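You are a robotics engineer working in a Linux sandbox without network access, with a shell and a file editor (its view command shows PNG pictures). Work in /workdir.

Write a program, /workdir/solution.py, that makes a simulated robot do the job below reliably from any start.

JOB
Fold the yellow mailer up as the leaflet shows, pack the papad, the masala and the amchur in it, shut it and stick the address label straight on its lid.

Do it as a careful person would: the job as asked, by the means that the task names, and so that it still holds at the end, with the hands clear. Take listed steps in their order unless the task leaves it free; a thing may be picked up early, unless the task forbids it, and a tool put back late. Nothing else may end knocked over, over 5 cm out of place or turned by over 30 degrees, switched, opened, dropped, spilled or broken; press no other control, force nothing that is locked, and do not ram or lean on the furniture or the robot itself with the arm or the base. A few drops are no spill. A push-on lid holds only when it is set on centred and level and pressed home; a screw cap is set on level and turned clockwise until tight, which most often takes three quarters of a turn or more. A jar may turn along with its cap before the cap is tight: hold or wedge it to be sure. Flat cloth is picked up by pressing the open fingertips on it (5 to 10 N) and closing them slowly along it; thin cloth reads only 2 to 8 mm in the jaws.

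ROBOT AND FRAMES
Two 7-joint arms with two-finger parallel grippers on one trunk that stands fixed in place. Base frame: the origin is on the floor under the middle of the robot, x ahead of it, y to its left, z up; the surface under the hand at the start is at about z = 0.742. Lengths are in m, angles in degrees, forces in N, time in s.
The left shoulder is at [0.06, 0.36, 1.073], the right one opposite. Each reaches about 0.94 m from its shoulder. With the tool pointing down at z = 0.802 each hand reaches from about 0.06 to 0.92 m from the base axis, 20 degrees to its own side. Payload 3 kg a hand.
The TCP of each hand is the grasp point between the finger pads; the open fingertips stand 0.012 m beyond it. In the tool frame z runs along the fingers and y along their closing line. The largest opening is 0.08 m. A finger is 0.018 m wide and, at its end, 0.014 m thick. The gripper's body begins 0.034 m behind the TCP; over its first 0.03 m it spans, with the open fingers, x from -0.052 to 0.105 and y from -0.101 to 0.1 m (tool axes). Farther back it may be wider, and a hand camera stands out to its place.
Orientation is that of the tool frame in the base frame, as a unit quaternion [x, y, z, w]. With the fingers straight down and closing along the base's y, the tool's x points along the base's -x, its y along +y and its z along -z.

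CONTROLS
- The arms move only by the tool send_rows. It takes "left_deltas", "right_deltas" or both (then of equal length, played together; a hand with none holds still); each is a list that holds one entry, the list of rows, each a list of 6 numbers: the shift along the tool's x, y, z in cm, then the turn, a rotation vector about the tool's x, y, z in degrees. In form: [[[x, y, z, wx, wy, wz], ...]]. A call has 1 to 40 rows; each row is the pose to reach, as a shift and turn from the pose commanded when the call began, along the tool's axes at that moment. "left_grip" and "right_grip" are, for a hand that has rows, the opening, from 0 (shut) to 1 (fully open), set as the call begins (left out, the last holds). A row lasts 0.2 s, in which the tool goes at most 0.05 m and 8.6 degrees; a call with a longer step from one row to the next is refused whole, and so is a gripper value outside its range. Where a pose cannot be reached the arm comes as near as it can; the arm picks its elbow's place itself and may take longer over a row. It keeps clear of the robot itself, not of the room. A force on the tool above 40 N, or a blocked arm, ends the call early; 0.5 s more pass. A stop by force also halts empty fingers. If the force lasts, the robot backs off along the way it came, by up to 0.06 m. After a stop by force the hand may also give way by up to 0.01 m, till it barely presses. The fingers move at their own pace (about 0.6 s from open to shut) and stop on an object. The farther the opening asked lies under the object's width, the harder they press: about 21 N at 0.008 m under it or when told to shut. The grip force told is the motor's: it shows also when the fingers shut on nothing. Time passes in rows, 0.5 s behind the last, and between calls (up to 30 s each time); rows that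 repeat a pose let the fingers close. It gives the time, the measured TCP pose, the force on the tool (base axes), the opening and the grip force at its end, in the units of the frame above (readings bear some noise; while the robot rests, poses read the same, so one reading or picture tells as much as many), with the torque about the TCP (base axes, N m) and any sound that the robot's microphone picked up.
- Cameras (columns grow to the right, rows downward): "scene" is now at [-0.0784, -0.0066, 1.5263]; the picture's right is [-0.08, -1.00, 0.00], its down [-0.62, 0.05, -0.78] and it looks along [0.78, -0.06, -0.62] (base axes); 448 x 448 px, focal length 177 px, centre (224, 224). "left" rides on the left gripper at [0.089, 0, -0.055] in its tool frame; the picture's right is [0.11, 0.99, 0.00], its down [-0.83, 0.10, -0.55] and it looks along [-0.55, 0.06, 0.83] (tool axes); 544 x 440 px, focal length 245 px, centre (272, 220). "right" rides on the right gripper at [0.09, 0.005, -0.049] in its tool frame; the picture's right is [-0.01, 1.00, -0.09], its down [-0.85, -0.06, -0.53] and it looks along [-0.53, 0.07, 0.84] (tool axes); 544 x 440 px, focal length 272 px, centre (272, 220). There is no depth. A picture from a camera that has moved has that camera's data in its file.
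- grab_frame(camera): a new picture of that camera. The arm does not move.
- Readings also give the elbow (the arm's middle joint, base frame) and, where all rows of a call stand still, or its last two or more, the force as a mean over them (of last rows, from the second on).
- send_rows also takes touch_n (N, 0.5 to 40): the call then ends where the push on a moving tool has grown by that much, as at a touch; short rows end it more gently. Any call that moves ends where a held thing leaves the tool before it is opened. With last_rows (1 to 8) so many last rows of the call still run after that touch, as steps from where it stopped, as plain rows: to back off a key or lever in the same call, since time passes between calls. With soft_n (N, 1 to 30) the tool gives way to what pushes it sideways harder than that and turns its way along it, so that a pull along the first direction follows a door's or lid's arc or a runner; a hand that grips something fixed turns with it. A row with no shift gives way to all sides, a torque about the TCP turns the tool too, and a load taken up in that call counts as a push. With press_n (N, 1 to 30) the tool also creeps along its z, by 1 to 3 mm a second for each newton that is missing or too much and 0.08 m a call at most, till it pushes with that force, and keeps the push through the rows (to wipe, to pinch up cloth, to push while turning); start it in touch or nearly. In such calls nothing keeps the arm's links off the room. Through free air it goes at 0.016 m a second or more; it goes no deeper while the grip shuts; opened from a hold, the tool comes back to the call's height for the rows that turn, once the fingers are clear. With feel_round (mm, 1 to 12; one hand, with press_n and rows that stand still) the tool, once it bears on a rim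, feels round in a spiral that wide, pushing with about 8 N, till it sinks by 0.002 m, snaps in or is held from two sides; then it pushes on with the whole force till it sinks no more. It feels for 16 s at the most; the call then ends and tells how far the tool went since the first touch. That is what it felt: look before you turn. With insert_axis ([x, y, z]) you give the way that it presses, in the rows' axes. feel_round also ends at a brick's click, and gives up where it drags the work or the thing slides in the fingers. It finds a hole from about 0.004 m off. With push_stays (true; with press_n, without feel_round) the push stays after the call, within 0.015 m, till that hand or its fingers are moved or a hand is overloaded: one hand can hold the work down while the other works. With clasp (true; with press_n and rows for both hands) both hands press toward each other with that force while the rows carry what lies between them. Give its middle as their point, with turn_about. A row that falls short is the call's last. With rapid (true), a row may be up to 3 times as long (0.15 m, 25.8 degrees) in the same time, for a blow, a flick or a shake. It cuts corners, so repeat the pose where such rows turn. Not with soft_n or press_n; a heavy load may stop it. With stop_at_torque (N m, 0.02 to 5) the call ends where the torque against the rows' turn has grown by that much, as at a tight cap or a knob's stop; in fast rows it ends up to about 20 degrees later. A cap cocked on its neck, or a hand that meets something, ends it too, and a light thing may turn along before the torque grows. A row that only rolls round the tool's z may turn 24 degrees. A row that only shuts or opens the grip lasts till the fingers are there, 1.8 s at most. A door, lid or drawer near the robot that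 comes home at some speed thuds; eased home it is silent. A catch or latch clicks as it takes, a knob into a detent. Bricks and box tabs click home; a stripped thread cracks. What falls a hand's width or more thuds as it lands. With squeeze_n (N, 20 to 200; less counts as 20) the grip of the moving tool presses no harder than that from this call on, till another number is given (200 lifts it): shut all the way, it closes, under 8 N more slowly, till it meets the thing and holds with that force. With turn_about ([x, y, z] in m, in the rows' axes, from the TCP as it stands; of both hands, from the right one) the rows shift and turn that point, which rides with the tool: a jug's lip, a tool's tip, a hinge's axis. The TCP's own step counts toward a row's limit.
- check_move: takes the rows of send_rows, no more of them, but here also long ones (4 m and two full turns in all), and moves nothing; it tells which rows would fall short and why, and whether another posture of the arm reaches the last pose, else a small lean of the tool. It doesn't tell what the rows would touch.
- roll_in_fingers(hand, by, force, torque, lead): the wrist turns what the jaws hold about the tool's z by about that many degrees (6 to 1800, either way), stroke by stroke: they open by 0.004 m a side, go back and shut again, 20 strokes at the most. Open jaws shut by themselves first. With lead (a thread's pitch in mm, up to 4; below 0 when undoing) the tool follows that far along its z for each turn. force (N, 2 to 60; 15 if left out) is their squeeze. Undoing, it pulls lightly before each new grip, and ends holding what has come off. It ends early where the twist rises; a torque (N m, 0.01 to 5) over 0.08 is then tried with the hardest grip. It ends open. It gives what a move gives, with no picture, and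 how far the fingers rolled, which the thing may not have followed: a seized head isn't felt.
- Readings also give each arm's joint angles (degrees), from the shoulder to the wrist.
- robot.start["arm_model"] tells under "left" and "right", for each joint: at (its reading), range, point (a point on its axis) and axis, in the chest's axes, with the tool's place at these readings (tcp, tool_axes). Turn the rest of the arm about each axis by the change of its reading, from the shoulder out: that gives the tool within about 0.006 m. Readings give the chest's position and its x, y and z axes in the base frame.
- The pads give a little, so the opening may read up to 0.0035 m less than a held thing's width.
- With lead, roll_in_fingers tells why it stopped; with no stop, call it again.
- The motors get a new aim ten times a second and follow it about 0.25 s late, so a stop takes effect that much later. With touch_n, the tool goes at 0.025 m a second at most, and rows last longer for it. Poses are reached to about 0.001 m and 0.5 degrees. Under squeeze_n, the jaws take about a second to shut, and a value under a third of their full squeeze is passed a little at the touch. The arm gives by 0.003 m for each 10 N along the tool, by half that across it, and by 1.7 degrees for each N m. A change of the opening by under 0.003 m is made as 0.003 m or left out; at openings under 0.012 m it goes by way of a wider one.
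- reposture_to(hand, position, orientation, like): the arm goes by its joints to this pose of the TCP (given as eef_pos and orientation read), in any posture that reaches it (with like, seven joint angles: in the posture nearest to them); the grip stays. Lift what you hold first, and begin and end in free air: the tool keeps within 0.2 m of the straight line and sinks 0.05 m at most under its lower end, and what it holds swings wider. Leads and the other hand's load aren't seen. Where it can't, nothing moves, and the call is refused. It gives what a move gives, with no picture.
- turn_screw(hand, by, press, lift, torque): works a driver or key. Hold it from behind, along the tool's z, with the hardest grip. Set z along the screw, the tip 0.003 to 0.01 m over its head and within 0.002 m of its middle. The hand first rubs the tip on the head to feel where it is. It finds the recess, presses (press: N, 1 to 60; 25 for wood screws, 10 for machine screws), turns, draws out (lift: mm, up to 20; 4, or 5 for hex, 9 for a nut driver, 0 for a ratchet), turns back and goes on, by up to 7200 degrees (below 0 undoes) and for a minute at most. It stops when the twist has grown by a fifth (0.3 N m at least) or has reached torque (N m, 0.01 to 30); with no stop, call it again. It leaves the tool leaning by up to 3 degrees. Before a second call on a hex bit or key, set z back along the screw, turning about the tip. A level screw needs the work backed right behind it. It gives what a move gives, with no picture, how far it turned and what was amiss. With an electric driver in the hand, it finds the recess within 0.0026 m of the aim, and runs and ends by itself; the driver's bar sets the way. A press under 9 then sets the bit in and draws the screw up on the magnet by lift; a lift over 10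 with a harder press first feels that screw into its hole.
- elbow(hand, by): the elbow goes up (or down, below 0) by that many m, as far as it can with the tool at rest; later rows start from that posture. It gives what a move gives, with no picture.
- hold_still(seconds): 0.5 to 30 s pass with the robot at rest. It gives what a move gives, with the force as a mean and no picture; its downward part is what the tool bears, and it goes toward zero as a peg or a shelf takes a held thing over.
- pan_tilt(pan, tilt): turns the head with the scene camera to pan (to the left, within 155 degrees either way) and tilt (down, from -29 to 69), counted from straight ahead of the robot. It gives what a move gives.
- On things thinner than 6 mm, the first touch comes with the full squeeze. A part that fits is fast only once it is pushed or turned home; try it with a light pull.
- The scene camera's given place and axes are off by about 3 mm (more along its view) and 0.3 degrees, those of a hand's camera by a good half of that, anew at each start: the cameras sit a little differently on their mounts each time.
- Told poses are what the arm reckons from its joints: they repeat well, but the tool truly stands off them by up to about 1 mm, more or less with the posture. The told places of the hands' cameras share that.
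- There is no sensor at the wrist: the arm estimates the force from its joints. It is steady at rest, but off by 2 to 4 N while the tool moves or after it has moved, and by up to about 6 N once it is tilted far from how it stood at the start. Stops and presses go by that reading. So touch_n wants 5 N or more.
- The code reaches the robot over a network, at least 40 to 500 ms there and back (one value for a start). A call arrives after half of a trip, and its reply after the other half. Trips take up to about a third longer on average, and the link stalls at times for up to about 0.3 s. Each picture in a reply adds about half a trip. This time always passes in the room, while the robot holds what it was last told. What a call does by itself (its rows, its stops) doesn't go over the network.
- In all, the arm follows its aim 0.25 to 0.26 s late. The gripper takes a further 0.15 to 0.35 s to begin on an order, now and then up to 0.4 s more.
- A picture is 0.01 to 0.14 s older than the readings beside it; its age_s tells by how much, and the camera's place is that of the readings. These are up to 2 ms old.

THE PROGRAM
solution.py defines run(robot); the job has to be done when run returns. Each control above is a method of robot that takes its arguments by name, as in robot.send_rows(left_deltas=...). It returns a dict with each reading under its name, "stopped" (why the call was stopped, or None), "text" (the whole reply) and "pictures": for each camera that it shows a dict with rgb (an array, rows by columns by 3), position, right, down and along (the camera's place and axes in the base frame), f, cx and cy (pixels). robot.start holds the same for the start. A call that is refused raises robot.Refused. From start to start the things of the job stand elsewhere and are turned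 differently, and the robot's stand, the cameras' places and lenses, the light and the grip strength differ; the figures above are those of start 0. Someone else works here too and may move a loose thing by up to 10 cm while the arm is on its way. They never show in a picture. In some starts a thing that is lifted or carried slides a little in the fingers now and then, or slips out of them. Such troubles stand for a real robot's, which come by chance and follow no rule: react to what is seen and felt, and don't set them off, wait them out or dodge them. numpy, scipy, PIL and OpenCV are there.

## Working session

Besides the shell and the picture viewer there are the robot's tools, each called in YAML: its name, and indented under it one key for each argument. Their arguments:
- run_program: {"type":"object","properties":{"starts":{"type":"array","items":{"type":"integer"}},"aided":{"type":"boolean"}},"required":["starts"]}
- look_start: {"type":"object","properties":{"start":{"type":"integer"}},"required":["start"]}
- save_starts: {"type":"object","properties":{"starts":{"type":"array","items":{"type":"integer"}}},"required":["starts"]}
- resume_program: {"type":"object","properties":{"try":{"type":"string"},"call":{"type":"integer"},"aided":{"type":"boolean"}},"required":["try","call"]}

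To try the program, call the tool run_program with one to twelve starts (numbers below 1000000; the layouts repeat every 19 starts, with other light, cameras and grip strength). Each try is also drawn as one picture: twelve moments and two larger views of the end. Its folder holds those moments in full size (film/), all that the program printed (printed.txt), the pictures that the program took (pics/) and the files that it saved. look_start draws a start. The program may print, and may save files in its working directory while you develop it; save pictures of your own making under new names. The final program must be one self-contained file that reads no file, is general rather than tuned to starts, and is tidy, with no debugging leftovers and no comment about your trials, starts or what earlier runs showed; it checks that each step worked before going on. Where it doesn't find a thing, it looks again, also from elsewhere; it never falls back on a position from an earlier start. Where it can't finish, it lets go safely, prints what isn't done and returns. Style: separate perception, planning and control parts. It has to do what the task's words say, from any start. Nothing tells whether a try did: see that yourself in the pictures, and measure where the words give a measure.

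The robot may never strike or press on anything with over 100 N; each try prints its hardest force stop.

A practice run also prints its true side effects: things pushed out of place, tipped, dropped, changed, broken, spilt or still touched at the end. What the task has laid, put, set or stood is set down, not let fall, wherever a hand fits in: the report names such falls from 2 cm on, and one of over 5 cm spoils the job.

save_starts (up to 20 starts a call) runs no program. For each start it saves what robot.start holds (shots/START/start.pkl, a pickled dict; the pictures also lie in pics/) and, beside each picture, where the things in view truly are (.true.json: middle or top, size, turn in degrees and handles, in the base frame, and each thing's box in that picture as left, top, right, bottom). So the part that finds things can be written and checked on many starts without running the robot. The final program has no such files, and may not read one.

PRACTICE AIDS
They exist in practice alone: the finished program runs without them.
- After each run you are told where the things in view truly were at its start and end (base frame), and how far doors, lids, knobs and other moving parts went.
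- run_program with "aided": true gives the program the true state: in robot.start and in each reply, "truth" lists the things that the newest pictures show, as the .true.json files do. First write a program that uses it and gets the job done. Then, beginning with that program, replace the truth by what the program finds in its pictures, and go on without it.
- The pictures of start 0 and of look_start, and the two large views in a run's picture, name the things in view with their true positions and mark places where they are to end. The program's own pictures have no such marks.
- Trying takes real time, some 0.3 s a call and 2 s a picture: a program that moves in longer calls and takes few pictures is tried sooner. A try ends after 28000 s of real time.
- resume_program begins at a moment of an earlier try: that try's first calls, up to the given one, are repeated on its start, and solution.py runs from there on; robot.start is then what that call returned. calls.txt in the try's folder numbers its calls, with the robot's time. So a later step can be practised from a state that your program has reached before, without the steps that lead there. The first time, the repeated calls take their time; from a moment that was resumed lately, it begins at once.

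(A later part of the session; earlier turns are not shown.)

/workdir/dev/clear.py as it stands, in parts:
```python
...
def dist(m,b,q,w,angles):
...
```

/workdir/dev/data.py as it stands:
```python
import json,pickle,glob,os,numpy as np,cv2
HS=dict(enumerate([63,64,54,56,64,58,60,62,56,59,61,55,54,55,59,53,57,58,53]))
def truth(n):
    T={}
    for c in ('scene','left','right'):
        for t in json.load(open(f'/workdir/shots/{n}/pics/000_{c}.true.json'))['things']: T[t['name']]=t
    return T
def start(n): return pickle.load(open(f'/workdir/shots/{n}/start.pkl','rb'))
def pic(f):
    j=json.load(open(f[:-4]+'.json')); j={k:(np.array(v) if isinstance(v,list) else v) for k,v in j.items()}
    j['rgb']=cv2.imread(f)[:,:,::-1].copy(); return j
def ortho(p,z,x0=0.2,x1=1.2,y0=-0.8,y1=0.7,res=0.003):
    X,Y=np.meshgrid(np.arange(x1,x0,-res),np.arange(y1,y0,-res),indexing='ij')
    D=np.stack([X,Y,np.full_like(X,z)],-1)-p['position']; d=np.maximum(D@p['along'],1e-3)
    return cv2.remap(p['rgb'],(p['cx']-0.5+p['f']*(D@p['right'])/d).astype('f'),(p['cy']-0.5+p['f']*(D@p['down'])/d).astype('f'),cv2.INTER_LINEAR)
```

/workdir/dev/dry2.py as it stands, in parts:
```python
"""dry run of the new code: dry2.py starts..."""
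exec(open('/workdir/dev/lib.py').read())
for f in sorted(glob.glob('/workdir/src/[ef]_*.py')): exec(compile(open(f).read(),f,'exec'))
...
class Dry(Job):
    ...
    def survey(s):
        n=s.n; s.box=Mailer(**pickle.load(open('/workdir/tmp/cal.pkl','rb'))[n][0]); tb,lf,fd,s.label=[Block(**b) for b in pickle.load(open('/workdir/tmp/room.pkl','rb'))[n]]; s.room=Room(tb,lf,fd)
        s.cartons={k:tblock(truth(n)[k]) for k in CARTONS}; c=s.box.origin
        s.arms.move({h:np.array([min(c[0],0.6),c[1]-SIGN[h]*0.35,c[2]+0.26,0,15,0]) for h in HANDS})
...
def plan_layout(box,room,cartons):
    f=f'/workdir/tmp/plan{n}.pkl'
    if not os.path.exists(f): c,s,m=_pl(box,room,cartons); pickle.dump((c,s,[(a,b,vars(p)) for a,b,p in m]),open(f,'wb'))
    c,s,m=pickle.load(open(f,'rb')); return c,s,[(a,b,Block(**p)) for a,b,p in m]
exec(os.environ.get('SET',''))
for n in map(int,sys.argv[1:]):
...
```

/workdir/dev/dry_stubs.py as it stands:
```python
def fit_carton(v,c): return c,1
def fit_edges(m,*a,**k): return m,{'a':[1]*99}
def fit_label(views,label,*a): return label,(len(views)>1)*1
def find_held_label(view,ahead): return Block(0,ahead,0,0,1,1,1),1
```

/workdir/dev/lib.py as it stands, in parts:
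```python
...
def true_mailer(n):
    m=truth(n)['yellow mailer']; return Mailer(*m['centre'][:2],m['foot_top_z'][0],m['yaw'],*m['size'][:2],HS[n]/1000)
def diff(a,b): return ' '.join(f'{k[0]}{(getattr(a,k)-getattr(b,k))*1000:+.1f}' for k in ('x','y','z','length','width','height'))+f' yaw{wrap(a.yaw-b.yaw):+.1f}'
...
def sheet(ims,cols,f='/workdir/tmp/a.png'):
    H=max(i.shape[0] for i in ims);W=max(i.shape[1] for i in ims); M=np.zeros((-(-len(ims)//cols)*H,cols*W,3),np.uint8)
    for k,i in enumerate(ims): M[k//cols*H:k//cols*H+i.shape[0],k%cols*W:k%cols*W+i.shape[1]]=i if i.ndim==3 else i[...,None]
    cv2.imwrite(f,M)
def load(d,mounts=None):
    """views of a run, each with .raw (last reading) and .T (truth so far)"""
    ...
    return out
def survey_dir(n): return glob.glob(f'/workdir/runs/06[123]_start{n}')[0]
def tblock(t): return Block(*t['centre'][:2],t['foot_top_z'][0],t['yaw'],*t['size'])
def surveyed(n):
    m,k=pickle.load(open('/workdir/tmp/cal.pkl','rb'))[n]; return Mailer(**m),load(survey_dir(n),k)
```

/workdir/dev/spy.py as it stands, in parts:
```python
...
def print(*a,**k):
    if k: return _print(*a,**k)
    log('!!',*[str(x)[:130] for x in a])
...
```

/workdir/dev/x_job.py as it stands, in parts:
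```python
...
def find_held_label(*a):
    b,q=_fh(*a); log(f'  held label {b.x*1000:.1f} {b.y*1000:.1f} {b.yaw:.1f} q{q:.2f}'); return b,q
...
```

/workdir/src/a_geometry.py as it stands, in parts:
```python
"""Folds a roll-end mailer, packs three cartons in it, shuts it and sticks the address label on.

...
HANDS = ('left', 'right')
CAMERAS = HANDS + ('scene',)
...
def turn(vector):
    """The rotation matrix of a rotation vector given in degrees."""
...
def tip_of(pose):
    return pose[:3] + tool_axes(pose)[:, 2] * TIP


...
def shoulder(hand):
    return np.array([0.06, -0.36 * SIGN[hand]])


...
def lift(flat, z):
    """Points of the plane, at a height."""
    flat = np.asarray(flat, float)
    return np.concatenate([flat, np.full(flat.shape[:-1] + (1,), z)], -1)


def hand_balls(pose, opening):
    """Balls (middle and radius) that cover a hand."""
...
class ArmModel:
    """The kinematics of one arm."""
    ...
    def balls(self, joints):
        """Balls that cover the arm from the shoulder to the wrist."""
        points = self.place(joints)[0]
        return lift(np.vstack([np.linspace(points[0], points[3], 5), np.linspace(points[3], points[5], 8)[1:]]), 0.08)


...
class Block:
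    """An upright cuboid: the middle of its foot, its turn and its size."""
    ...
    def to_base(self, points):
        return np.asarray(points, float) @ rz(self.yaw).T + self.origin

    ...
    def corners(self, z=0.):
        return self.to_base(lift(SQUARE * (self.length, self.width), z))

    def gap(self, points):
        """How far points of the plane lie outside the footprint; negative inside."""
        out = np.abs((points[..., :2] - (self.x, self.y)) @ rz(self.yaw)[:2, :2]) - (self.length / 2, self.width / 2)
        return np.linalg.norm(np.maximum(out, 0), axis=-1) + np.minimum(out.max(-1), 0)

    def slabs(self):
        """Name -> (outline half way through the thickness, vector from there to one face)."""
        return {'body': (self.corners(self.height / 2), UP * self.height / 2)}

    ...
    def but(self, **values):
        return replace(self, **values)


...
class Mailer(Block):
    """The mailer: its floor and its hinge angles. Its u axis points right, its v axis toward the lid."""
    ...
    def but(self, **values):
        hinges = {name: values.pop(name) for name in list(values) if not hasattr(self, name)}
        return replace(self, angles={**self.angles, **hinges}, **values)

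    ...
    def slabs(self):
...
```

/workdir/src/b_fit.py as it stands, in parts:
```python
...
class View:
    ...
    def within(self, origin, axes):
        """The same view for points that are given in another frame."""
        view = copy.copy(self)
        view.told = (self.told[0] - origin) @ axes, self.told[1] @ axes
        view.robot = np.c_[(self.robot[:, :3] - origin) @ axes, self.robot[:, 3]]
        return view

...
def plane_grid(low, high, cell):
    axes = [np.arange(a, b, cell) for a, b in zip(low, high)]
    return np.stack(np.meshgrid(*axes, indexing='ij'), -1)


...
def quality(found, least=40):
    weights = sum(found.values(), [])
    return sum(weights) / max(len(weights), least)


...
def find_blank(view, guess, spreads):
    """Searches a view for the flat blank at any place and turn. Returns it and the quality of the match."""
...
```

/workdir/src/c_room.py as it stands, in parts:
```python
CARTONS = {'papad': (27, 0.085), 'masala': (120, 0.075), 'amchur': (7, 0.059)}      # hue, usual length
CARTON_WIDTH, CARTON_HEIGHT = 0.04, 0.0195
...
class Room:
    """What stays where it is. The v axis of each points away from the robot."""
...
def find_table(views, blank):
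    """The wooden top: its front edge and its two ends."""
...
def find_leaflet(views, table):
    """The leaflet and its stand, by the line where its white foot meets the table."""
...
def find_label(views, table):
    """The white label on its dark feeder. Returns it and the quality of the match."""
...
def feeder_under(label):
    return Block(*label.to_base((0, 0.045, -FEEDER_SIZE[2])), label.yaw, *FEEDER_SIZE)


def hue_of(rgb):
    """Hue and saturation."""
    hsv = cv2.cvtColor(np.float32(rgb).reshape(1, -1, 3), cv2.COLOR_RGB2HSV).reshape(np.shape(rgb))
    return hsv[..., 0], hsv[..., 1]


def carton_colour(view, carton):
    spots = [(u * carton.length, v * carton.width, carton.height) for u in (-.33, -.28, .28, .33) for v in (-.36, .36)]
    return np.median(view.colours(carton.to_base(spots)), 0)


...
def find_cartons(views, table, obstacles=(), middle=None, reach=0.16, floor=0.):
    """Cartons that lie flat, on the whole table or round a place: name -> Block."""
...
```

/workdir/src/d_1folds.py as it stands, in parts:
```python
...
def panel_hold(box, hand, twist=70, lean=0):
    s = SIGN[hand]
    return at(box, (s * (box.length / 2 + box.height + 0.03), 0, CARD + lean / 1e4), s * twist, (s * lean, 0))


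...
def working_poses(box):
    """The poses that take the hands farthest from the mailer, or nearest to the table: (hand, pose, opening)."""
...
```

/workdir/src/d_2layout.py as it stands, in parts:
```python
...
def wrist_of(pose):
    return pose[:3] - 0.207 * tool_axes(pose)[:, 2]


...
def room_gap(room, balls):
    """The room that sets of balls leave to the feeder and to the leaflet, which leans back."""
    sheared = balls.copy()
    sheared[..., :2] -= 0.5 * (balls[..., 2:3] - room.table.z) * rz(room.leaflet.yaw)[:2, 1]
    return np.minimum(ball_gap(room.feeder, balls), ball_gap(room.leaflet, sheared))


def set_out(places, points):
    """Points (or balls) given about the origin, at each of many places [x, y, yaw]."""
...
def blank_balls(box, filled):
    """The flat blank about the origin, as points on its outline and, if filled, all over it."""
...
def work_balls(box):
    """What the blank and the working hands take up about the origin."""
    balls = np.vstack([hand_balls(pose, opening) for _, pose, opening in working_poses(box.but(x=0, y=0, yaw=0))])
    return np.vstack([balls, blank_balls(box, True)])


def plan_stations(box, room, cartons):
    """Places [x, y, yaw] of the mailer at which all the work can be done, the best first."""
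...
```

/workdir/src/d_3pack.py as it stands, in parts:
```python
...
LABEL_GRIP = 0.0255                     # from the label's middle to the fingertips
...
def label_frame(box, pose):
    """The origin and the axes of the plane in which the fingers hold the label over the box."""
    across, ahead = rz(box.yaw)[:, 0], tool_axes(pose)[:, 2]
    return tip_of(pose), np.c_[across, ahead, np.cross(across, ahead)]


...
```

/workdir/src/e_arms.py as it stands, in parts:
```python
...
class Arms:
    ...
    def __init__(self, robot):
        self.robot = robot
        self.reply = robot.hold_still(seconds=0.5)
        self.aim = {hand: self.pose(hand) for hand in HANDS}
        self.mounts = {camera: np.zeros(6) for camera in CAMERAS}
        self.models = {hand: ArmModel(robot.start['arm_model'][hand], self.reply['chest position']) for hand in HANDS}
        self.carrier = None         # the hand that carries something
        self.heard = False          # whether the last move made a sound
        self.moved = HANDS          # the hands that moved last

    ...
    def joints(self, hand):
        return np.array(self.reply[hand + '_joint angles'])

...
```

View /workdir/tmp/a.png

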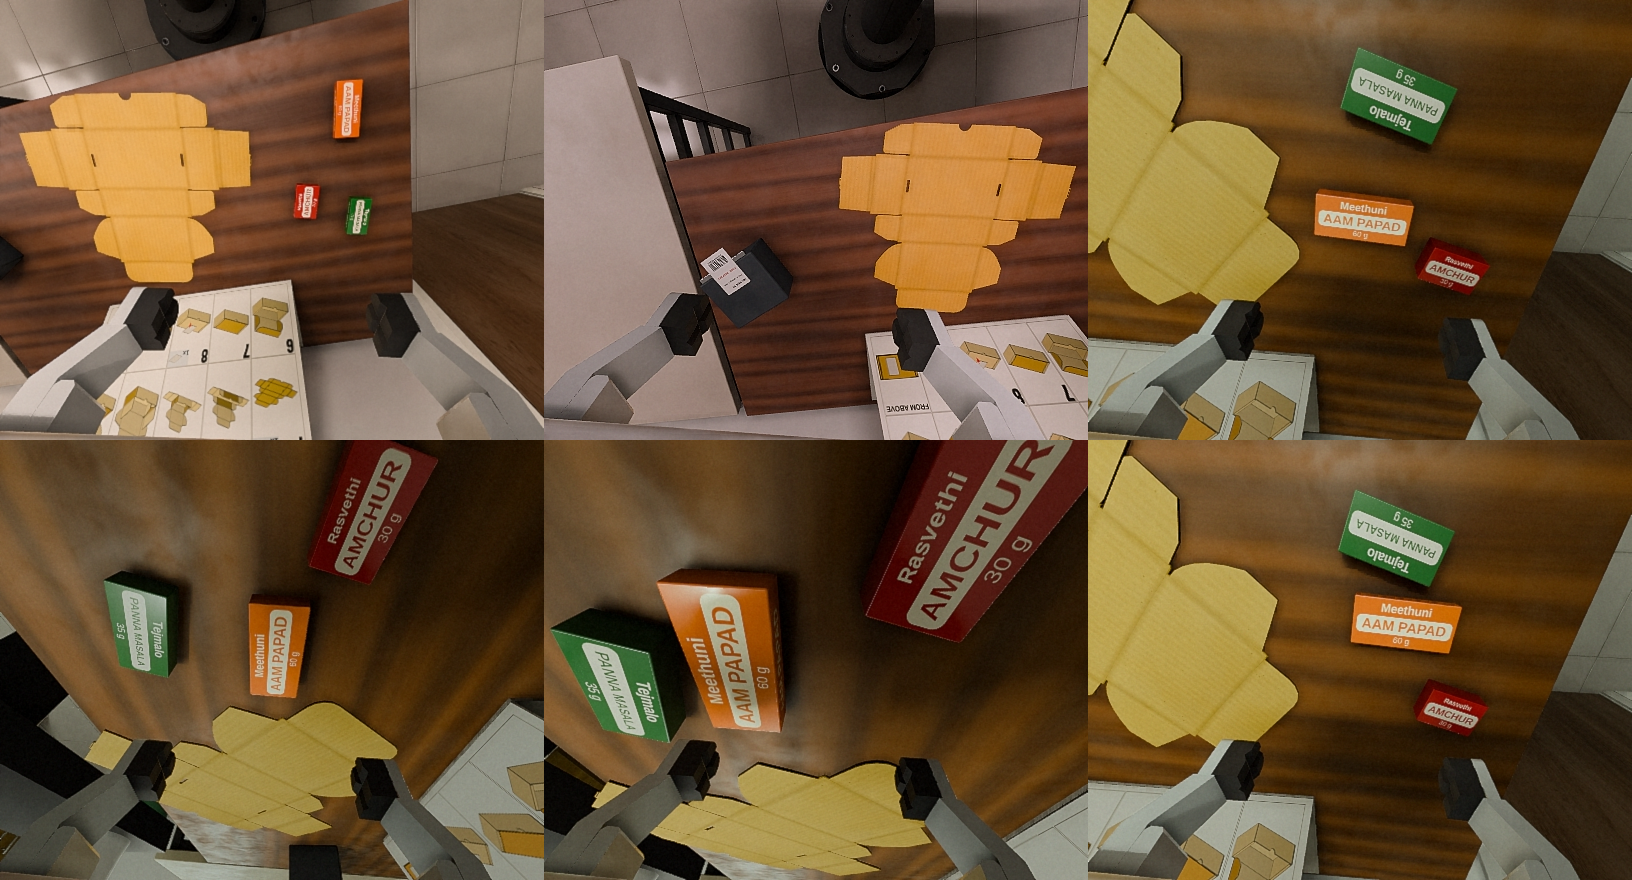

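```bash
cd /workdir && cat > tmp/sv.py <<'P'
exec(open('/workdir/dev/lib.py').read())
USUAL_BLANK = Mailer(0, 0, 0.742, 0, 0.178, 0.107, 0.058)
d='/workdir/runs/'+sys.argv[1].replace('_','_start'); V=load(d); wide=V[1:4]; T=V[9].T
m=T['yellow mailer']; box=Mailer(*m['centre'][:2],m['foot_top_z'][0],m['yaw'],*m['size'][:2],0.058)
table=find_table(wide[:2],box); print(table)
label,fit=find_label(wide[:2],table); print(label,fit,T['address label']['centre'],T['address label']['yaw'])
room=Room(table,find_leaflet(wide,table),feeder_under(label)); print(room.leaflet)
C=find_cartons(wide[:2],table,(room.leaflet,room.feeder))
for k in CARTONS: print(k,diff(C[k],tblock(T[k])) if k in C else None, hue_of(carton_colour(wide[0],tblock(T[k]))))
P
python3 tmp/sv.py 072_41
```

```text
Block(x=np.float64(0.7091926290502444), y=np.float64(0.07122633684096301), z=np.float64(0.737), yaw=np.float64(-77.25), length=np.float64(0.9920000000000004), width=0.6, height=0)
Block(x=np.float64(0.6994605450269734), y=np.float64(-0.34480380140640204), z=np.float64(0.8119999999999999), yaw=np.float64(-51.69247873589351), length=0.05, width=0.075, height=0.0004) 0.9868157077756127 [0.703, -0.347, 0.813] -51.0
Block(x=np.float64(0.911166817733822), y=np.float64(0.15281326658838326), z=np.float64(0.737), yaw=np.float64(-77.25), length=0.42, width=0.16, height=0.24)
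papad x+1.1 y-0.8 z+0.0 l+0.3 w+3.4 h+0.5 yaw-0.5 (array(24.643702, dtype=float32), array(0.9875354, dtype=float32))
masala x+0.8 y-1.5 z+0.0 l+0.3 w+2.5 h+0.5 yaw+0.3 (array(120.59828, dtype=float32), array(0.75079495, dtype=float32))
amchur x+0.9 y-0.5 z+0.0 l-0.4 w+0.8 h-0.5 yaw+179.6 (array(8.350856, dtype=float32), array(0.95211554, dtype=float32))
```

```bash
cd /workdir && cat runs/072_start41/log.txt | cut -c1-150; cat > tmp/sv.py <<'P'
exec(open('/workdir/dev/lib.py').read())
USUAL_BLANK = Mailer(0, 0, 0.742, 0, 0.178, 0.107, 0.058)
BLANK_SPREADS = dict(x=0.03, y=0.03, yaw=8, length=0.015, width=0.006, height=0.005)
_s=start(0); ARMS={h:ArmModel(_s['arm_model'][h],_s['chest position']) for h in HANDS}
d='/workdir/runs/'+sys.argv[1].replace('_','_start'); V=load(d)[:10]; wide=V[1:4]; T=V[9].T
for v in V: v.robot=np.vstack([v.robot]+[ARMS[h].balls(np.array(v.raw[h+'_joint angles'])) for h in HANDS])
m=T['yellow mailer']; tb=Mailer(*m['centre'][:2],m['foot_top_z'][0],m['yaw'],*m['size'][:2],0.058)
box, fit = max((find_blank(view, USUAL_BLANK, BLANK_SPREADS) for view in wide), key=lambda found: found[1])
box, found = fit_edges(box, dict(BLANK_SPREADS, z=0.01), wide, blank_edge)
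box, found = fit_edges(box.but(z=tb.z), BLANK_SPREADS, V[1:], blank_edge, mounts=CAMERAS); print(diff(box,tb),quality(found))
table=find_table(wide[:2],box); print(table)
label,fit=find_label(wide[:2],table); print(label,fit,T['address label']['centre'],T['address label']['yaw'])
room=Room(table,find_leaflet(wide,table),feeder_under(label)); print(room.leaflet)
C=find_cartons(wide[:2],table,(room.leaflet,room.feeder))
for k in CARTONS: print(k,diff(C[k],tblock(T[k])) if k in C else None, hue_of(carton_colour(wide[0],tblock(T[k]))))
P
python3 tmp/sv.py 072_41
```

```text
== 0 @1 t=1 survey
[16] STOP ['survey+23'] in row 12 (left hand): the force on the tool changed by as much as 
!! While trying to find the things: the label or a carton is not to be seen
[43] STOP ['survey+23'] in row 11 (left hand): the force on the tool changed by as much as 
!! While trying to find the things: the label or a carton is not to be seen
[70] STOP ['survey+23'] in row 11 (left hand): the force on the tool changed by as much as 
!! While trying to find the things: the label or a carton is not to be seen
FAILED find the things
x-0.5 y-0.3 z+0.0 l+0.3 w+0.0 h-1.9 yaw-0.2 0.8766213704093073
Block(x=np.float64(0.7093701021483918), y=np.float64(0.06798945803024423), z=np.float64(0.737), yaw=np.float64(-77.25), length=np.float64(0.9980000000000004), width=0.6, height=0)
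Block(x=np.float64(0.7066390415082312), y=np.float64(-0.3471557314060829), z=np.float64(0.8119999999999999), yaw=np.float64(-37.1629392688894), length=0.05, width=0.075, height=0.0004) 0.2986101052791807 [0.703, -0.347, 0.813] -51.0
Block(x=np.float64(0.9070362254067866), y=np.float64(0.14573902868153565), z=np.float64(0.737), yaw=np.float64(-79.25), length=0.42, width=0.16, height=0.24)
papad x+0.2 y-1.5 z+0.0 l+0.2 w+3.3 h+0.5 yaw-0.4 (array(24.734022, dtype=float32), array(0.98522484, dtype=float32))
masala x-0.5 y-2.3 z+0.0 l+0.3 w+2.6 h+0.5 yaw+0.3 (array(118.55533, dtype=float32), array(0.749986, dtype=float32))
amchur x-0.3 y-1.1 z+0.0 l-0.6 w+0.8 h-0.5 yaw+179.7 (array(8.523667, dtype=float32), array(0.9363543, dtype=float32))
```

```bash
cd /workdir && cat > tmp/st.py <<'P'
exec(open('/workdir/dev/lib.py').read())
ims=[]
for n in map(int,sys.argv[1:]):
    box=Mailer(**pickle.load(open('/workdir/tmp/cal.pkl','rb'))[n][0]); tb,lf,fd,label=[Block(**b) for b in pickle.load(open('/workdir/tmp/room.pkl','rb'))[n]]; room=Room(tb,lf,fd)
    cartons={k:tblock(truth(n)[k]) for k in CARTONS}
    S,c=plan_stations(box,room,cartons); s=S[0]; b=box.but(x=s[0],y=s[1],yaw=s[2],front=82,back=82); W=working_poses(b)
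    g=[room_gap(room,hand_balls(p,o)) for _,p,o in W]; dist={h:[np.linalg.norm(wrist_of(p)[:2]-shoulder(h)) for w,p,_ in W if w==h] for h in HANDS}
    print(n,s.round(2),f'cost {c[0]:.1f}','gap',[(int(i),round(g[i]*1000)) for i in np.argsort(g)[:3]],'blank',round(room_gap(room,set_out(s,blank_balls(box,True)))*1000),*[f'{h[0]} {min(d):.2f}-{max(d):.2f}' for h,d in dist.items()],'edge',round(-tb.gap(b.corners()).max()*1000))
    im=np.full((440,520,3),255,'u1'); px=lambda p:np.int32(np.c_[260-p[...,1]*400,470-p[...,0]*400])
    for B in (tb,lf,fd,*cartons.values()): cv2.polylines(im,[px(B.corners())],1,(0,0,0))
    for o,_ in replace(b,angles={}).slabs().values(): cv2.polylines(im,[px(o)],1,(0,180,255))
    for i in np.argsort(g)[:4]:
        for q in hand_balls(*W[i][1:])[:12]: cv2.circle(im,tuple(px(q[None])[0].tolist()),int(q[3]*400),(255,0,0))
    ims.append(im)
sheet(ims[:3],3)
P
rm -f tmp/a.png; python3 tmp/st.py 4 9 7 0 1 2 3 5 6 8 10 11 12 13 14 15 16 17 18
```

```text
4 [ 5.2e-01  2.0e-02 -6.5e+01] cost 48.0 gap [(23, -23), (27, -22), (3, -17)] blank -23 l 0.33-0.65 r 0.42-0.68 edge 95
9 [ 5.6e-01 -2.0e-02 -7.5e+01] cost 3.0 gap [(25, 54), (20, 95), (21, 107)] blank 89 l 0.39-0.73 r 0.43-0.65 edge 63
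7 [  0.53  -0.09 -65.  ] cost 2.7 gap [(25, 26), (3, 28), (20, 43)] blank 25 l 0.39-0.70 r 0.37-0.67 edge 23
0 [ 5.9e-01 -1.0e-02 -7.5e+01] cost 2.1 gap [(25, 102), (27, 113), (28, 132)] blank 88 l 0.42-0.76 r 0.46-0.69 edge 34
1 [ 5.1e-01 -3.0e-02 -8.5e+01] cost 1.8 gap [(25, 31), (3, 40), (20, 69)] blank 59 l 0.38-0.73 r 0.38-0.59 edge 32
2 [ 4.9e-01 -5.0e-02 -8.5e+01] cost 2.0 gap [(25, 30), (3, 55), (20, 60)] blank 84 l 0.37-0.70 r 0.36-0.56 edge 45
3 [ 5.1e-01  5.0e-02 -8.5e+01] cost 2.4 gap [(3, 26), (25, 28), (20, 51)] blank 66 l 0.34-0.69 r 0.41-0.64 edge 36
5 [  0.53  -0.   -75.  ] cost 3.1 gap [(27, 59), (25, 72), (28, 76)] blank 36 l 0.35-0.69 r 0.42-0.63 edge 38
6 [ 4.6e-01 -6.0e-02 -8.0e+01] cost 3.2 gap [(3, 27), (25, 30), (6, 59)] blank 51 l 0.34-0.66 r 0.33-0.53 edge 57
8 [  0.51   0.1  -90.  ] cost 5.6 gap [(25, 23), (3, 24), (20, 54)] blank 64 l 0.34-0.69 r 0.42-0.66 edge 35
10 [ 4.9e-01 -6.0e-02 -7.5e+01] cost 2.8 gap [(27, 41), (28, 60), (25, 63)] blank 27 l 0.36-0.68 r 0.35-0.58 edge 52
11 [ 5.9e-01  4.0e-02 -7.0e+01] cost 2.5 gap [(25, 58), (20, 97), (21, 111)] blank 90 l 0.40-0.73 r 0.50-0.72 edge 30
12 [ 4.7e-01 -3.0e-02 -8.5e+01] cost 2.5 gap [(25, 30), (3, 39), (20, 68)] blank 73 l 0.34-0.68 r 0.35-0.56 edge 58
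13 [  0.68   0.11 -75.  ] cost 41.1 gap [(23, 15), (27, 16), (28, 29)] blank 71 l 0.47-0.81 r 0.61-0.81 edge -3
14 [ 5.2e-01 -4.0e-02 -8.0e+01] cost 0.4 gap [(25, 34), (1, 40), (3, 41)] blank 38 l 0.37-0.71 r 0.39-0.60 edge 46
15 [ 5.0e-01  7.0e-02 -8.5e+01] cost 7.0 gap [(25, 56), (21, 102), (20, 111)] blank 25 l 0.33-0.67 r 0.40-0.64 edge 90
16 [ 5.8e-01  7.0e-02 -8.0e+01] cost 1.8 gap [(25, 25), (20, 25), (21, 63)] blank 42 l 0.39-0.75 r 0.50-0.71 edge 53
17 [ 4.9e-01 -5.0e-02 -7.5e+01] cost 3.8 gap [(25, 40), (20, 85), (21, 92)] blank 32 l 0.34-0.67 r 0.36-0.58 edge 57
18 [ 5.6e-01 -1.0e-02 -7.5e+01] cost 2.0 gap [(25, 62), (20, 101), (21, 116)] blank 62 l 0.39-0.72 r 0.45-0.66 edge 45
```

View /workdir/tmp/a.png

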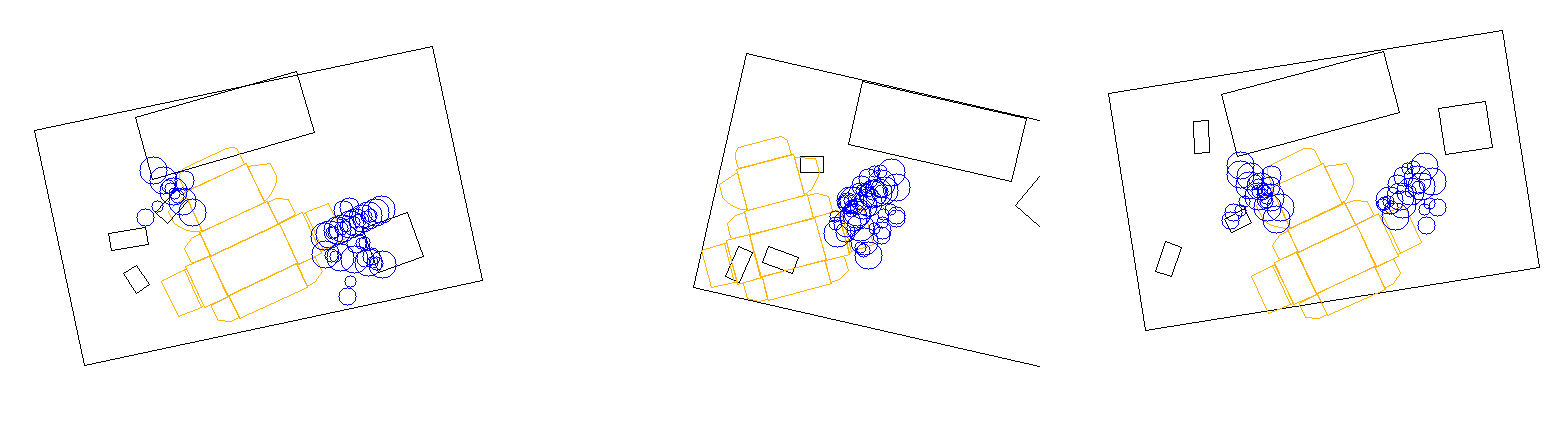

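```bash
cd /workdir && cat > tmp/st2.py <<'P'
exec(open('/workdir/dev/lib.py').read())
np.set_printoptions(suppress=True)
n=int(sys.argv[1])
box=Mailer(**pickle.load(open('/workdir/tmp/cal.pkl','rb'))[n][0]); tb,lf,fd,label=[Block(**b) for b in pickle.load(open('/workdir/tmp/room.pkl','rb'))[n]]; room=Room(tb,lf,fd)
box=box.but(x=0,y=0,yaw=0,front=82,back=82); W=working_poses(box)
spots=tb.to_base(lift(plane_grid((-0.35,-0.26),(0.2,-0.05),0.01),0)).reshape(-1,3)[:,:2]
for yaw in range(-115,-44,10):
    P=lift(spots,yaw); g=room_gap(room,set_out(P,work_balls(box)))
    pressed=[tip_of(panel_hold(box,'right'))+(0,v,0) for v in (-0.04,0.04)]+[(-box.length/2-0.07,0,0)]
    e=-tb.gap(set_out(P,np.vstack([box.corners(),pressed]))).max(1)
    D={h:np.linalg.norm(set_out(P,np.array([wrist_of(p) if w==h else (np.nan,)*3 for w,p,_ in W]))[...,:2]-shoulder(h),axis=-1) for h in HANDS}
    near=np.minimum(*[np.nanmin(D[h],1) for h in HANDS]); ok=(g>0.012)&(e>0.015); i=np.argmax(near*ok)
    print(P[i].round(2),ok[i],f'g{g[i]*1000:.0f} e{e[i]*1000:.0f}',*[f'{h[0]} {[(int(k),round(float(D[h][i][k]),2)) for k in np.argsort(D[h][i])[:4]]} {np.nanmax(D[h][i]):.2f}' for h in HANDS])
P
python3 tmp/st2.py 4; cat dev/kin.py | head -50
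```

```text
[   0.33    0.29 -115.  ] False g60 e-107 l [(9, 0.28), (12, 0.28), (13, 0.33), (0, 0.35)] 0.58 r [(20, 0.37), (25, 0.42), (28, 0.42), (27, 0.44)] 0.68
[   0.43    0.3  -105.  ] True g17 e18 l [(9, 0.34), (12, 0.36), (13, 0.38), (16, 0.42)] 0.67 r [(28, 0.48), (20, 0.48), (25, 0.49), (27, 0.5)] 0.75
[  0.43   0.29 -95.  ] True g21 e20 l [(9, 0.29), (12, 0.32), (13, 0.33), (16, 0.36)] 0.64 r [(28, 0.48), (23, 0.5), (27, 0.5), (26, 0.5)] 0.75
[  0.44   0.16 -85.  ] True g13 e54 l [(13, 0.26), (9, 0.26), (16, 0.3), (12, 0.32)] 0.61 r [(23, 0.41), (26, 0.44), (28, 0.45), (19, 0.45)] 0.67
[  0.46   0.12 -75.  ] True g14 e70 l [(13, 0.25), (16, 0.28), (9, 0.28), (18, 0.31)] 0.61 r [(23, 0.43), (19, 0.45), (4, 0.46), (26, 0.46)] 0.65
[  0.47   0.3  -65.  ] True g15 e17 l [(13, 0.25), (9, 0.25), (16, 0.28), (12, 0.31)] 0.60 r [(23, 0.58), (19, 0.61), (4, 0.61), (26, 0.62)] 0.81
[  0.47   0.08 -55.  ] True g13 e42 l [(18, 0.23), (13, 0.25), (17, 0.25), (16, 0.25)] 0.55 r [(4, 0.43), (19, 0.48), (23, 0.49), (5, 0.52)] 0.70
[  0.48   0.09 -45.  ] True g12 e42 l [(18, 0.21), (15, 0.23), (10, 0.23), (17, 0.23)] 0.52 r [(4, 0.45), (19, 0.52), (23, 0.55), (5, 0.56)] 0.76
import pickle, numpy as np, math
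from scipy.spatial.transform import Rotation as Rot
from base import ori, to_q, rz, TIP
AM = pickle.load(open('/workdir/shots/0/start.pkl','rb'))['arm_model']
def rod(a,t):
    K=np.array([[0,-a[2],a[1]],[a[2],0,-a[0]],[-a[1],a[0],0]]); return np.eye(3)+math.sin(t)*K+(1-math.cos(t))*K@K
def fk(h,j):
    m=AM[h]; R=np.eye(3); t=np.array([0,0,1.0731]); pts=[];axs=[]
    for i in range(7):
        p=np.array(m['point'][i]);a=np.array(m['axis'][i]);a/=np.linalg.norm(a)
        pts.append(R@p+t);axs.append(R@a)
        Ri=rod(a,math.radians(j[i]-m['at'][i])); t=t+R@(p-Ri@p); R=R@Ri
    return R@np.array(m['tcp'])+t, R@np.array(m['tool_axes']).T, np.array(pts), np.array(axs)
def ik(h,j,p,R,it=12,w=np.ones(7),j0=None,k=0):
    j=np.array(j,float); rg=np.array(AM[h]['range'])
    for _ in range(it):
        P,Q,pts,axs=fk(h,j)
        e=np.r_[p-P,Rot.from_matrix(R@Q.T).as_rotvec()]
        if np.abs(e).max()<2e-4: break
        J=np.vstack([np.cross(axs,P-pts).T,axs.T])*w
        Ji=J.T@np.linalg.inv(J@J.T+1e-4*np.eye(6))
        d=w*(Ji@e)
        if k: d+=(np.eye(7)-Ji@J)@np.radians(j0-j)*k
        j=np.clip(j+np.degrees(d)*min(1,0.3/np.abs(d).max()),rg[:,0],rg[:,1])
    return j, np.abs(e).max()

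def grid(lo,hi,s=0.01):
    g=np.stack(np.meshgrid(*[np.linspace(a,b,max(1,int(math.ceil((b-a)/s))+1)) for a,b in zip(lo,hi)],indexing='ij'),-1).reshape(-1,3)
    on=(np.isclose(g,lo)|np.isclose(g,hi)).any(1); return g[on]
def seg(a,b,n=8): return np.linspace(a,b,n)
HANDP={'body':(grid([-0.012,-0.090,-0.10],[0.012,0.090,-0.044]),0.010),
 'belly':(grid([-0.012,-0.075,-0.085],[0.012,0.075,-0.075]),0.014),
 'box':(grid([-0.052,-0.017,-0.082],[-0.03,0.017,-0.044]),0.0),
 'cam':(np.array([[0.094,0,-0.063]]),0.02),
 'brk':(seg([0.03,0,-0.09],[0.09,0,-0.065]),0.007),
 'l7':(seg([0,0,-0.13],[0,0,-0.2]),0.045),
 'pilot':(seg([0,0,-0.135],[-0.035,-0.035,-0.128]),0.022)}
def fingers(w):
    o=[]
    for s in (1,-1):
        f=np.vstack([grid([-0.009,0,-0.005],[0.009,0.014,0.0127],0.005),grid([-0.01,0.012,-0.034],[0.01,0.026,-0.02],0.005),grid([-0.0095,0.012,-0.013],[0.0095,0.02,-0.012],0.005)])
        f[:,1]=(f[:,1]+w/2)*s; o.append(f)
    return np.vstack(o)
def parts(h,j,w=None):
    p,R,pts,axs=fk(h,j)
    o={k:(v@R.T+p,r) for k,(v,r) in HANDP.items()}
    top=p-R[:,2]*0.207
    o['l6']=(np.vstack([seg(top-R[:,2]*0.01,pts[5])]),0.05)
    f=axs[4]*np.sign(axs[4]@(pts[5]-pts[3]))
    o['l5']=(seg(pts[5]-f*0.36,pts[5]-f*0.22),0.055)
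```

```bash
cd /workdir && export OMP_NUM_THREADS=1; sed -i "s#f=f'/workdir/tmp/plan{n}.pkl'#f=f'/workdir/tmp/plan{n}'+os.environ.get('ST','')+'.pkl'#; s#^exec(os.environ.get('SET',''))#exec(os.environ.get('SET',''))\nif os.environ.get('ST'): plan_stations=lambda *a:(np.array([eval(os.environ['ST'])],float),np.array([0.]))#" dev/dry2.py; (ST=0.43,0.3,-105 V=1 python3 dev/dry2.py 4; ST=0.44,0.22,-95 V=1 python3 dev/dry2.py 4 ) & (ST=0.44,0.16,-85 V=1 python3 dev/dry2.py 4;  ST=0.46,0.12,-75 V=1 python3 dev/dry2.py 4); wait
```

```text
4 [0.44, 0.16, -85.0] ear: l j4 0@17, l j5 0@4, l REACH -115@4 | roll_side: l j4 2@16 | pack: l REACH -38@6, l j4 0@10, l j3 0@13 | wing: l j4 3@12
4 [0.43, 0.3, -105.0] front: l5ah-l5ah -20@5 | ear: r j7 0@15, r REACH -93@11 | roll_side: l5ah-body 8@21, r j7 2@10 | pack: l j3 0@10, r room 5@5 | lay_label: l5ah-body 5@17, l5a-body 8@17
4 [0.46, 0.12, -75.0] ear: l j4 0@17, l j5 0@4, l REACH -129@4 | folded: l j4 1@2 | roll_side: l j4 1@24 | rolled: l j4 2@4 | pack: l j4 0@10, l REACH -41@6 | packed: l j4 2@0 | wing: l j4 1@12
4 [0.44, 0.22, -95.0] ear: r j7 0@15, l j6 3@4, l j4 3@17 | pack: l j3 0@10 | lay_label: l5ah-body 11@17
```

```bash
cd /workdir && cat > tmp/tk.py <<'P'
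exec(open('/workdir/dev/lib.py').read())
for d in sorted(glob.glob('/workdir/runs/07[12]_start*'))[int(sys.argv[1])::2]:
    fs=sorted(glob.glob(d+'/state*.pkl'))
    if not fs: continue
    S=pickle.load(open(d+'/state1.pkl','rb'))
    try: V=load(d,S['mounts'])
    except Exception as e: print(d,e); continue
    o=[]
    for f,a,b in zip(V,V[1:],V[2:]):
        if f.where[0].startswith('find_carton') and a.where[0].startswith('take+') and b.where[0].startswith('take+'):
            tip=tip_of(b.poses[b.camera]); k=min([k for k in CARTONS if k in f.T],key=lambda k:np.linalg.norm(np.array(f.T[k]['centre'])[:2]-tip[:2])); g=tblock(f.T[k]).but(height=CARTON_HEIGHT,z=S['box']['z'])
            c,q=fit_carton([a,b],g); l,q1=fit_carton([b],c); t=tblock(b.T[k])
            o.append(f'{k[0]}{q*100:.0f}/{q1*100:.0f} d{np.linalg.norm(l.origin-c.origin)*1000:.0f} e{np.linalg.norm((t.origin-c.origin)[:2])*1000:.0f};')
    for v in V:
        if v.camera=='left' and len(v.where)>1 and v.where[1].startswith('lay_label') or v.camera=='left' and 'lay_label' in str(v.where):
            box=Mailer(**pickle.load(open(d+'/state20.pkl','rb'))['box']); tip,ax=label_frame(box,v.poses['right'])
            for p in (0,-4,-8):
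                h,q=find_held_label(v.within(tip,ax@turn((p,0,0))),LABEL_GRIP); o.append(f'L{h.x*1000:.0f},{h.y*1000:.0f},{h.yaw:.1f}q{q*100:.0f}')
    print(d[-11:],*o)
P
export OMP_NUM_THREADS=1; python3 tmp/tk.py 0 & python3 tmp/tk.py 1; wait; sed -n 200,264p src/a_geometry.py
```

```text
071_start13 a90/92 d0 e1; m80/79 d1 e2; p86/85 d0 e2; p98/98 d0 e1; m89/94 d1 e2; a90/93 d0 e1;
071_start17 m80/93 d1 e2; p92/90 d0 e0; a44/0 d1 e85; a76/83 d0 e1; a80/84 d0 e1; p95/94 d0 e0; m83/90 d1 e1; a83/91 d0 e2; a89/90 d0 e2; L-4,28,3.7q54 L-2,26,0.2q68 L-0,25,-1.1q57
/071_start4 m79/81 d0 e1; a87/84 d0 e1; p80/93 d1 e3;
/071_start9 a86/93 d0 e1; m73/69 d0 e2; p82/91 d2 e3; p82/92 d1 e1; m91/94 d0 e2; a83/83 d1 e1; L-3,31,2.6q53 L-2,30,-0.7q62 L0,29,-2.1q52
/072_start2 a59/54 d1 e1; p89/94 d0 e3; m69/70 d1 e1; a73/65 d0 e0; L-1,31,4.5q73 L1,30,0.0q79 L2,29,-2.0q57
072_start26 p89/89 d0 e1; p93/92 d0 e2; m89/87 d0 e1; a77/71 d1 e1; L-1,28,3.3q62 L1,27,-0.7q73 L3,25,-3.0q56
072_start29 p52/19 d5 e49; p77/93 d1 e4; p71/96 d1 e4;
072_start33 p84/97 d0 e4; m82/83 d0 e1; a82/89 d0 e1; L-0,28,4.0q73 L2,26,-0.4q78 L4,25,-2.4q55
072_start37 m89/92 d0 e2; a71/69 d0 e0; p87/97 d1 e3; m89/90 d0 e2; a80/76 d0 e0; L0,29,3.7q65 L2,27,0.3q78 L4,26,-1.6q61
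071_start11 a91/92 d0 e2; p79/75 d2 e1; p78/73 d1 e1; m84/86 d0 e2; a83/78 d0 e0; L-2,30,2.9q63 L0,28,-0.7q76 L2,27,-2.2q53
071_start15 p90/96 d0 e2; m45/5 d2 e66; m68/58 d1 e2; a80/83 d0 e1; p77/88 d0 e3; m89/92 d0 e1; a74/77 d0 e1; L-4,29,2.3q40 L-2,28,0.5q55 L-0,26,-0.7q42
/071_start2 a61/58 d2 e0; p87/96 d0 e3; m71/72 d1 e1; m72/70 d1 e1; a73/63 d0 e0; a74/62 d0 e0;
/071_start6 p94/97 d0 e1;
072_start13 a92/92 d0 e1; m81/79 d0 e2; p48/5 d4 e76; p85/92 d1 e1; p93/97 d0 e1; m90/93 d1 e2; a90/91 d0 e1; L-2,29,3.8q68 L0,28,-0.2q84 L2,27,-1.8q65
072_start25 p84/93 d0 e0; p88/79 d0 e1; m81/82 d0 e1; a84/89 d1 e2; L-0,25,2.9q70 L1,22,-1.0q60 L3,30,-4.2q43
072_start27 p85/84 d0 e2; a82/88 d0 e0; m77/82 d1 e1; p89/96 d1 e2; m79/87 d0 e2; a83/84 d0 e1; L-2,28,3.1q79 L0,26,-0.1q86 L2,25,-1.3q63
072_start31 p76/74 d1 e2; p86/91 d0 e1; m73/67 d0 e1; a66/56 d1 e0; L-1,29,4.0q75 L1,27,0.1q77 L2,26,-1.4q59
072_start35 a81/83 d0 e1; p48/16 d4 e61; p78/95 d1 e1; m81/86 d0 e1; a90/93 d0 e1; L-3,29,4.0q69 L-1,27,0.4q80 L0,26,-0.8q61
/072_start4 m83/78 d0 e1; a84/84 d1 e0; p75/94 d1 e3;
    def get(self, name):
        return getattr(self, name)

    def but(self, **values):
        return replace(self, **values)


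@dataclass
class Mailer(Block):
    """The mailer: its floor and its hinge angles. Its u axis points right, its v axis toward the lid."""
    angles: dict = field(default_factory=dict)

    def get(self, name):
        return getattr(self, name) if hasattr(self, name) else self.angles.get(name, 0.)

    def but(self, **values):
        hinges = {name: values.pop(name) for name in list(values) if not hasattr(self, name)}
        return replace(self, angles={**self.angles, **hinges}, **values)

    def pattern(self):
        """Panel name -> (parent, point on its hinge, direction away from it, outline) on the flat blank."""
        a, b, h = self.length / 2, self.width / 2, self.height
        wing, flap, ear = h - 0.0095, 0.9 * h - 0.002, 0.9 * b + 0.001
        e, w, f = a - 0.003, a - 0.0105, a - 0.0153
        v1, v2 = b + h, 3 * b + h - 0.002
        u1, u2, u3 = a + h, a + h + RIM, a + 2 * h + RIM - 0.002

        def band(u, low, high):
            return [(-u, low), (u, low), (u, high), (-u, high)]

        corner = [(f + 0.025 * (c - 1), v2 + flap + 0.025 * (s - 1)) for c, s in map(cs, (0, 22.5, 45, 67.5, 90))]
        panels = {
            'floor': (None, (0, 0), (1, 0), band(a, -b, b)),
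            'front': ('floor', (0, -b), (0, -1), band(e, 0.0004 - v1, -b)),
            'back': ('floor', (0, b), (0, 1), band(e, b, v1)),
            'lid': ('back', (0, v1), (0, 1), band(w, v1, v2)),
            'flap': ('lid', (0, v2), (0, 1), [(-f, v2), (f, v2)] + corner + [(-u, v) for u, v in corner[::-1]])}
        ear_shape = [(e, b + 0.002), (e + ear - 0.004, b + 0.0025), (e + ear, b + 0.0065), (e + ear, b + 0.69 * h),
                     (e + 0.47 * ear, v1 - 0.004), (e, v1 - 0.003)]
        curve = [(0, 0.003), (0.2, 0.005), (0.45, 0.012), (0.7, 0.024), (0.88, 0.036), (1, 0.047)]
        wing_shape = [(w + k * wing, v1 + d) for k, d in curve] + [(w + wing, v2 - 0.0075 - wing / 3), (w, v2 - 0.0075)]
        for side, s in SIGN.items():
            def add(name, parent, hinge, shape, t=1):
                panels[f'{side}_{name}'] = parent, (s * hinge, 0), (s, 0), [(s * u, t * v) for u, v in shape][::s * t]
            add('outer', 'floor', a, [(a, -b - 0.0015), (u1, -b - 0.0015), (u1, b + 0.0015), (a, b + 0.0015)])
            add('rim', side + '_outer', u1, [(u1, CARD - b), (u2, CARD - b), (u2, b - CARD), (u1, b - CARD)])
            add('inner', side + '_rim', u2, [(u2, CARD - b), (u3, 0.006 - b), (u3, b - 0.006), (u2, b - CARD)])
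            add('front_ear', 'front', e, ear_shape, -1)
            add('back_ear', 'back', e, ear_shape)
            add('wing', 'lid', w, wing_shape)
        return panels

    def carried_by(self, name):
        """A panel and all that hang on it."""
        return sum((self.carried_by(other) for other, (parent, *_) in self.pattern().items() if parent == name), [name])

    def slabs(self):
        placed, out = {None: (rz(self.yaw), self.origin)}, {}
        for name, (parent, at, away, outline) in self.pattern().items():
            axes, origin = placed[parent]
            at = np.array([*at, CARD / 2])
            fold = turn((self.get(name) * away[1], -self.get(name) * away[0], 0))
            axes, origin = placed[name] = axes @ fold, origin + axes @ (at - fold @ at)
            out[name] = lift(outline, CARD / 2) @ axes.T + origin, axes[:, 2] * CARD / 2
        return out
```

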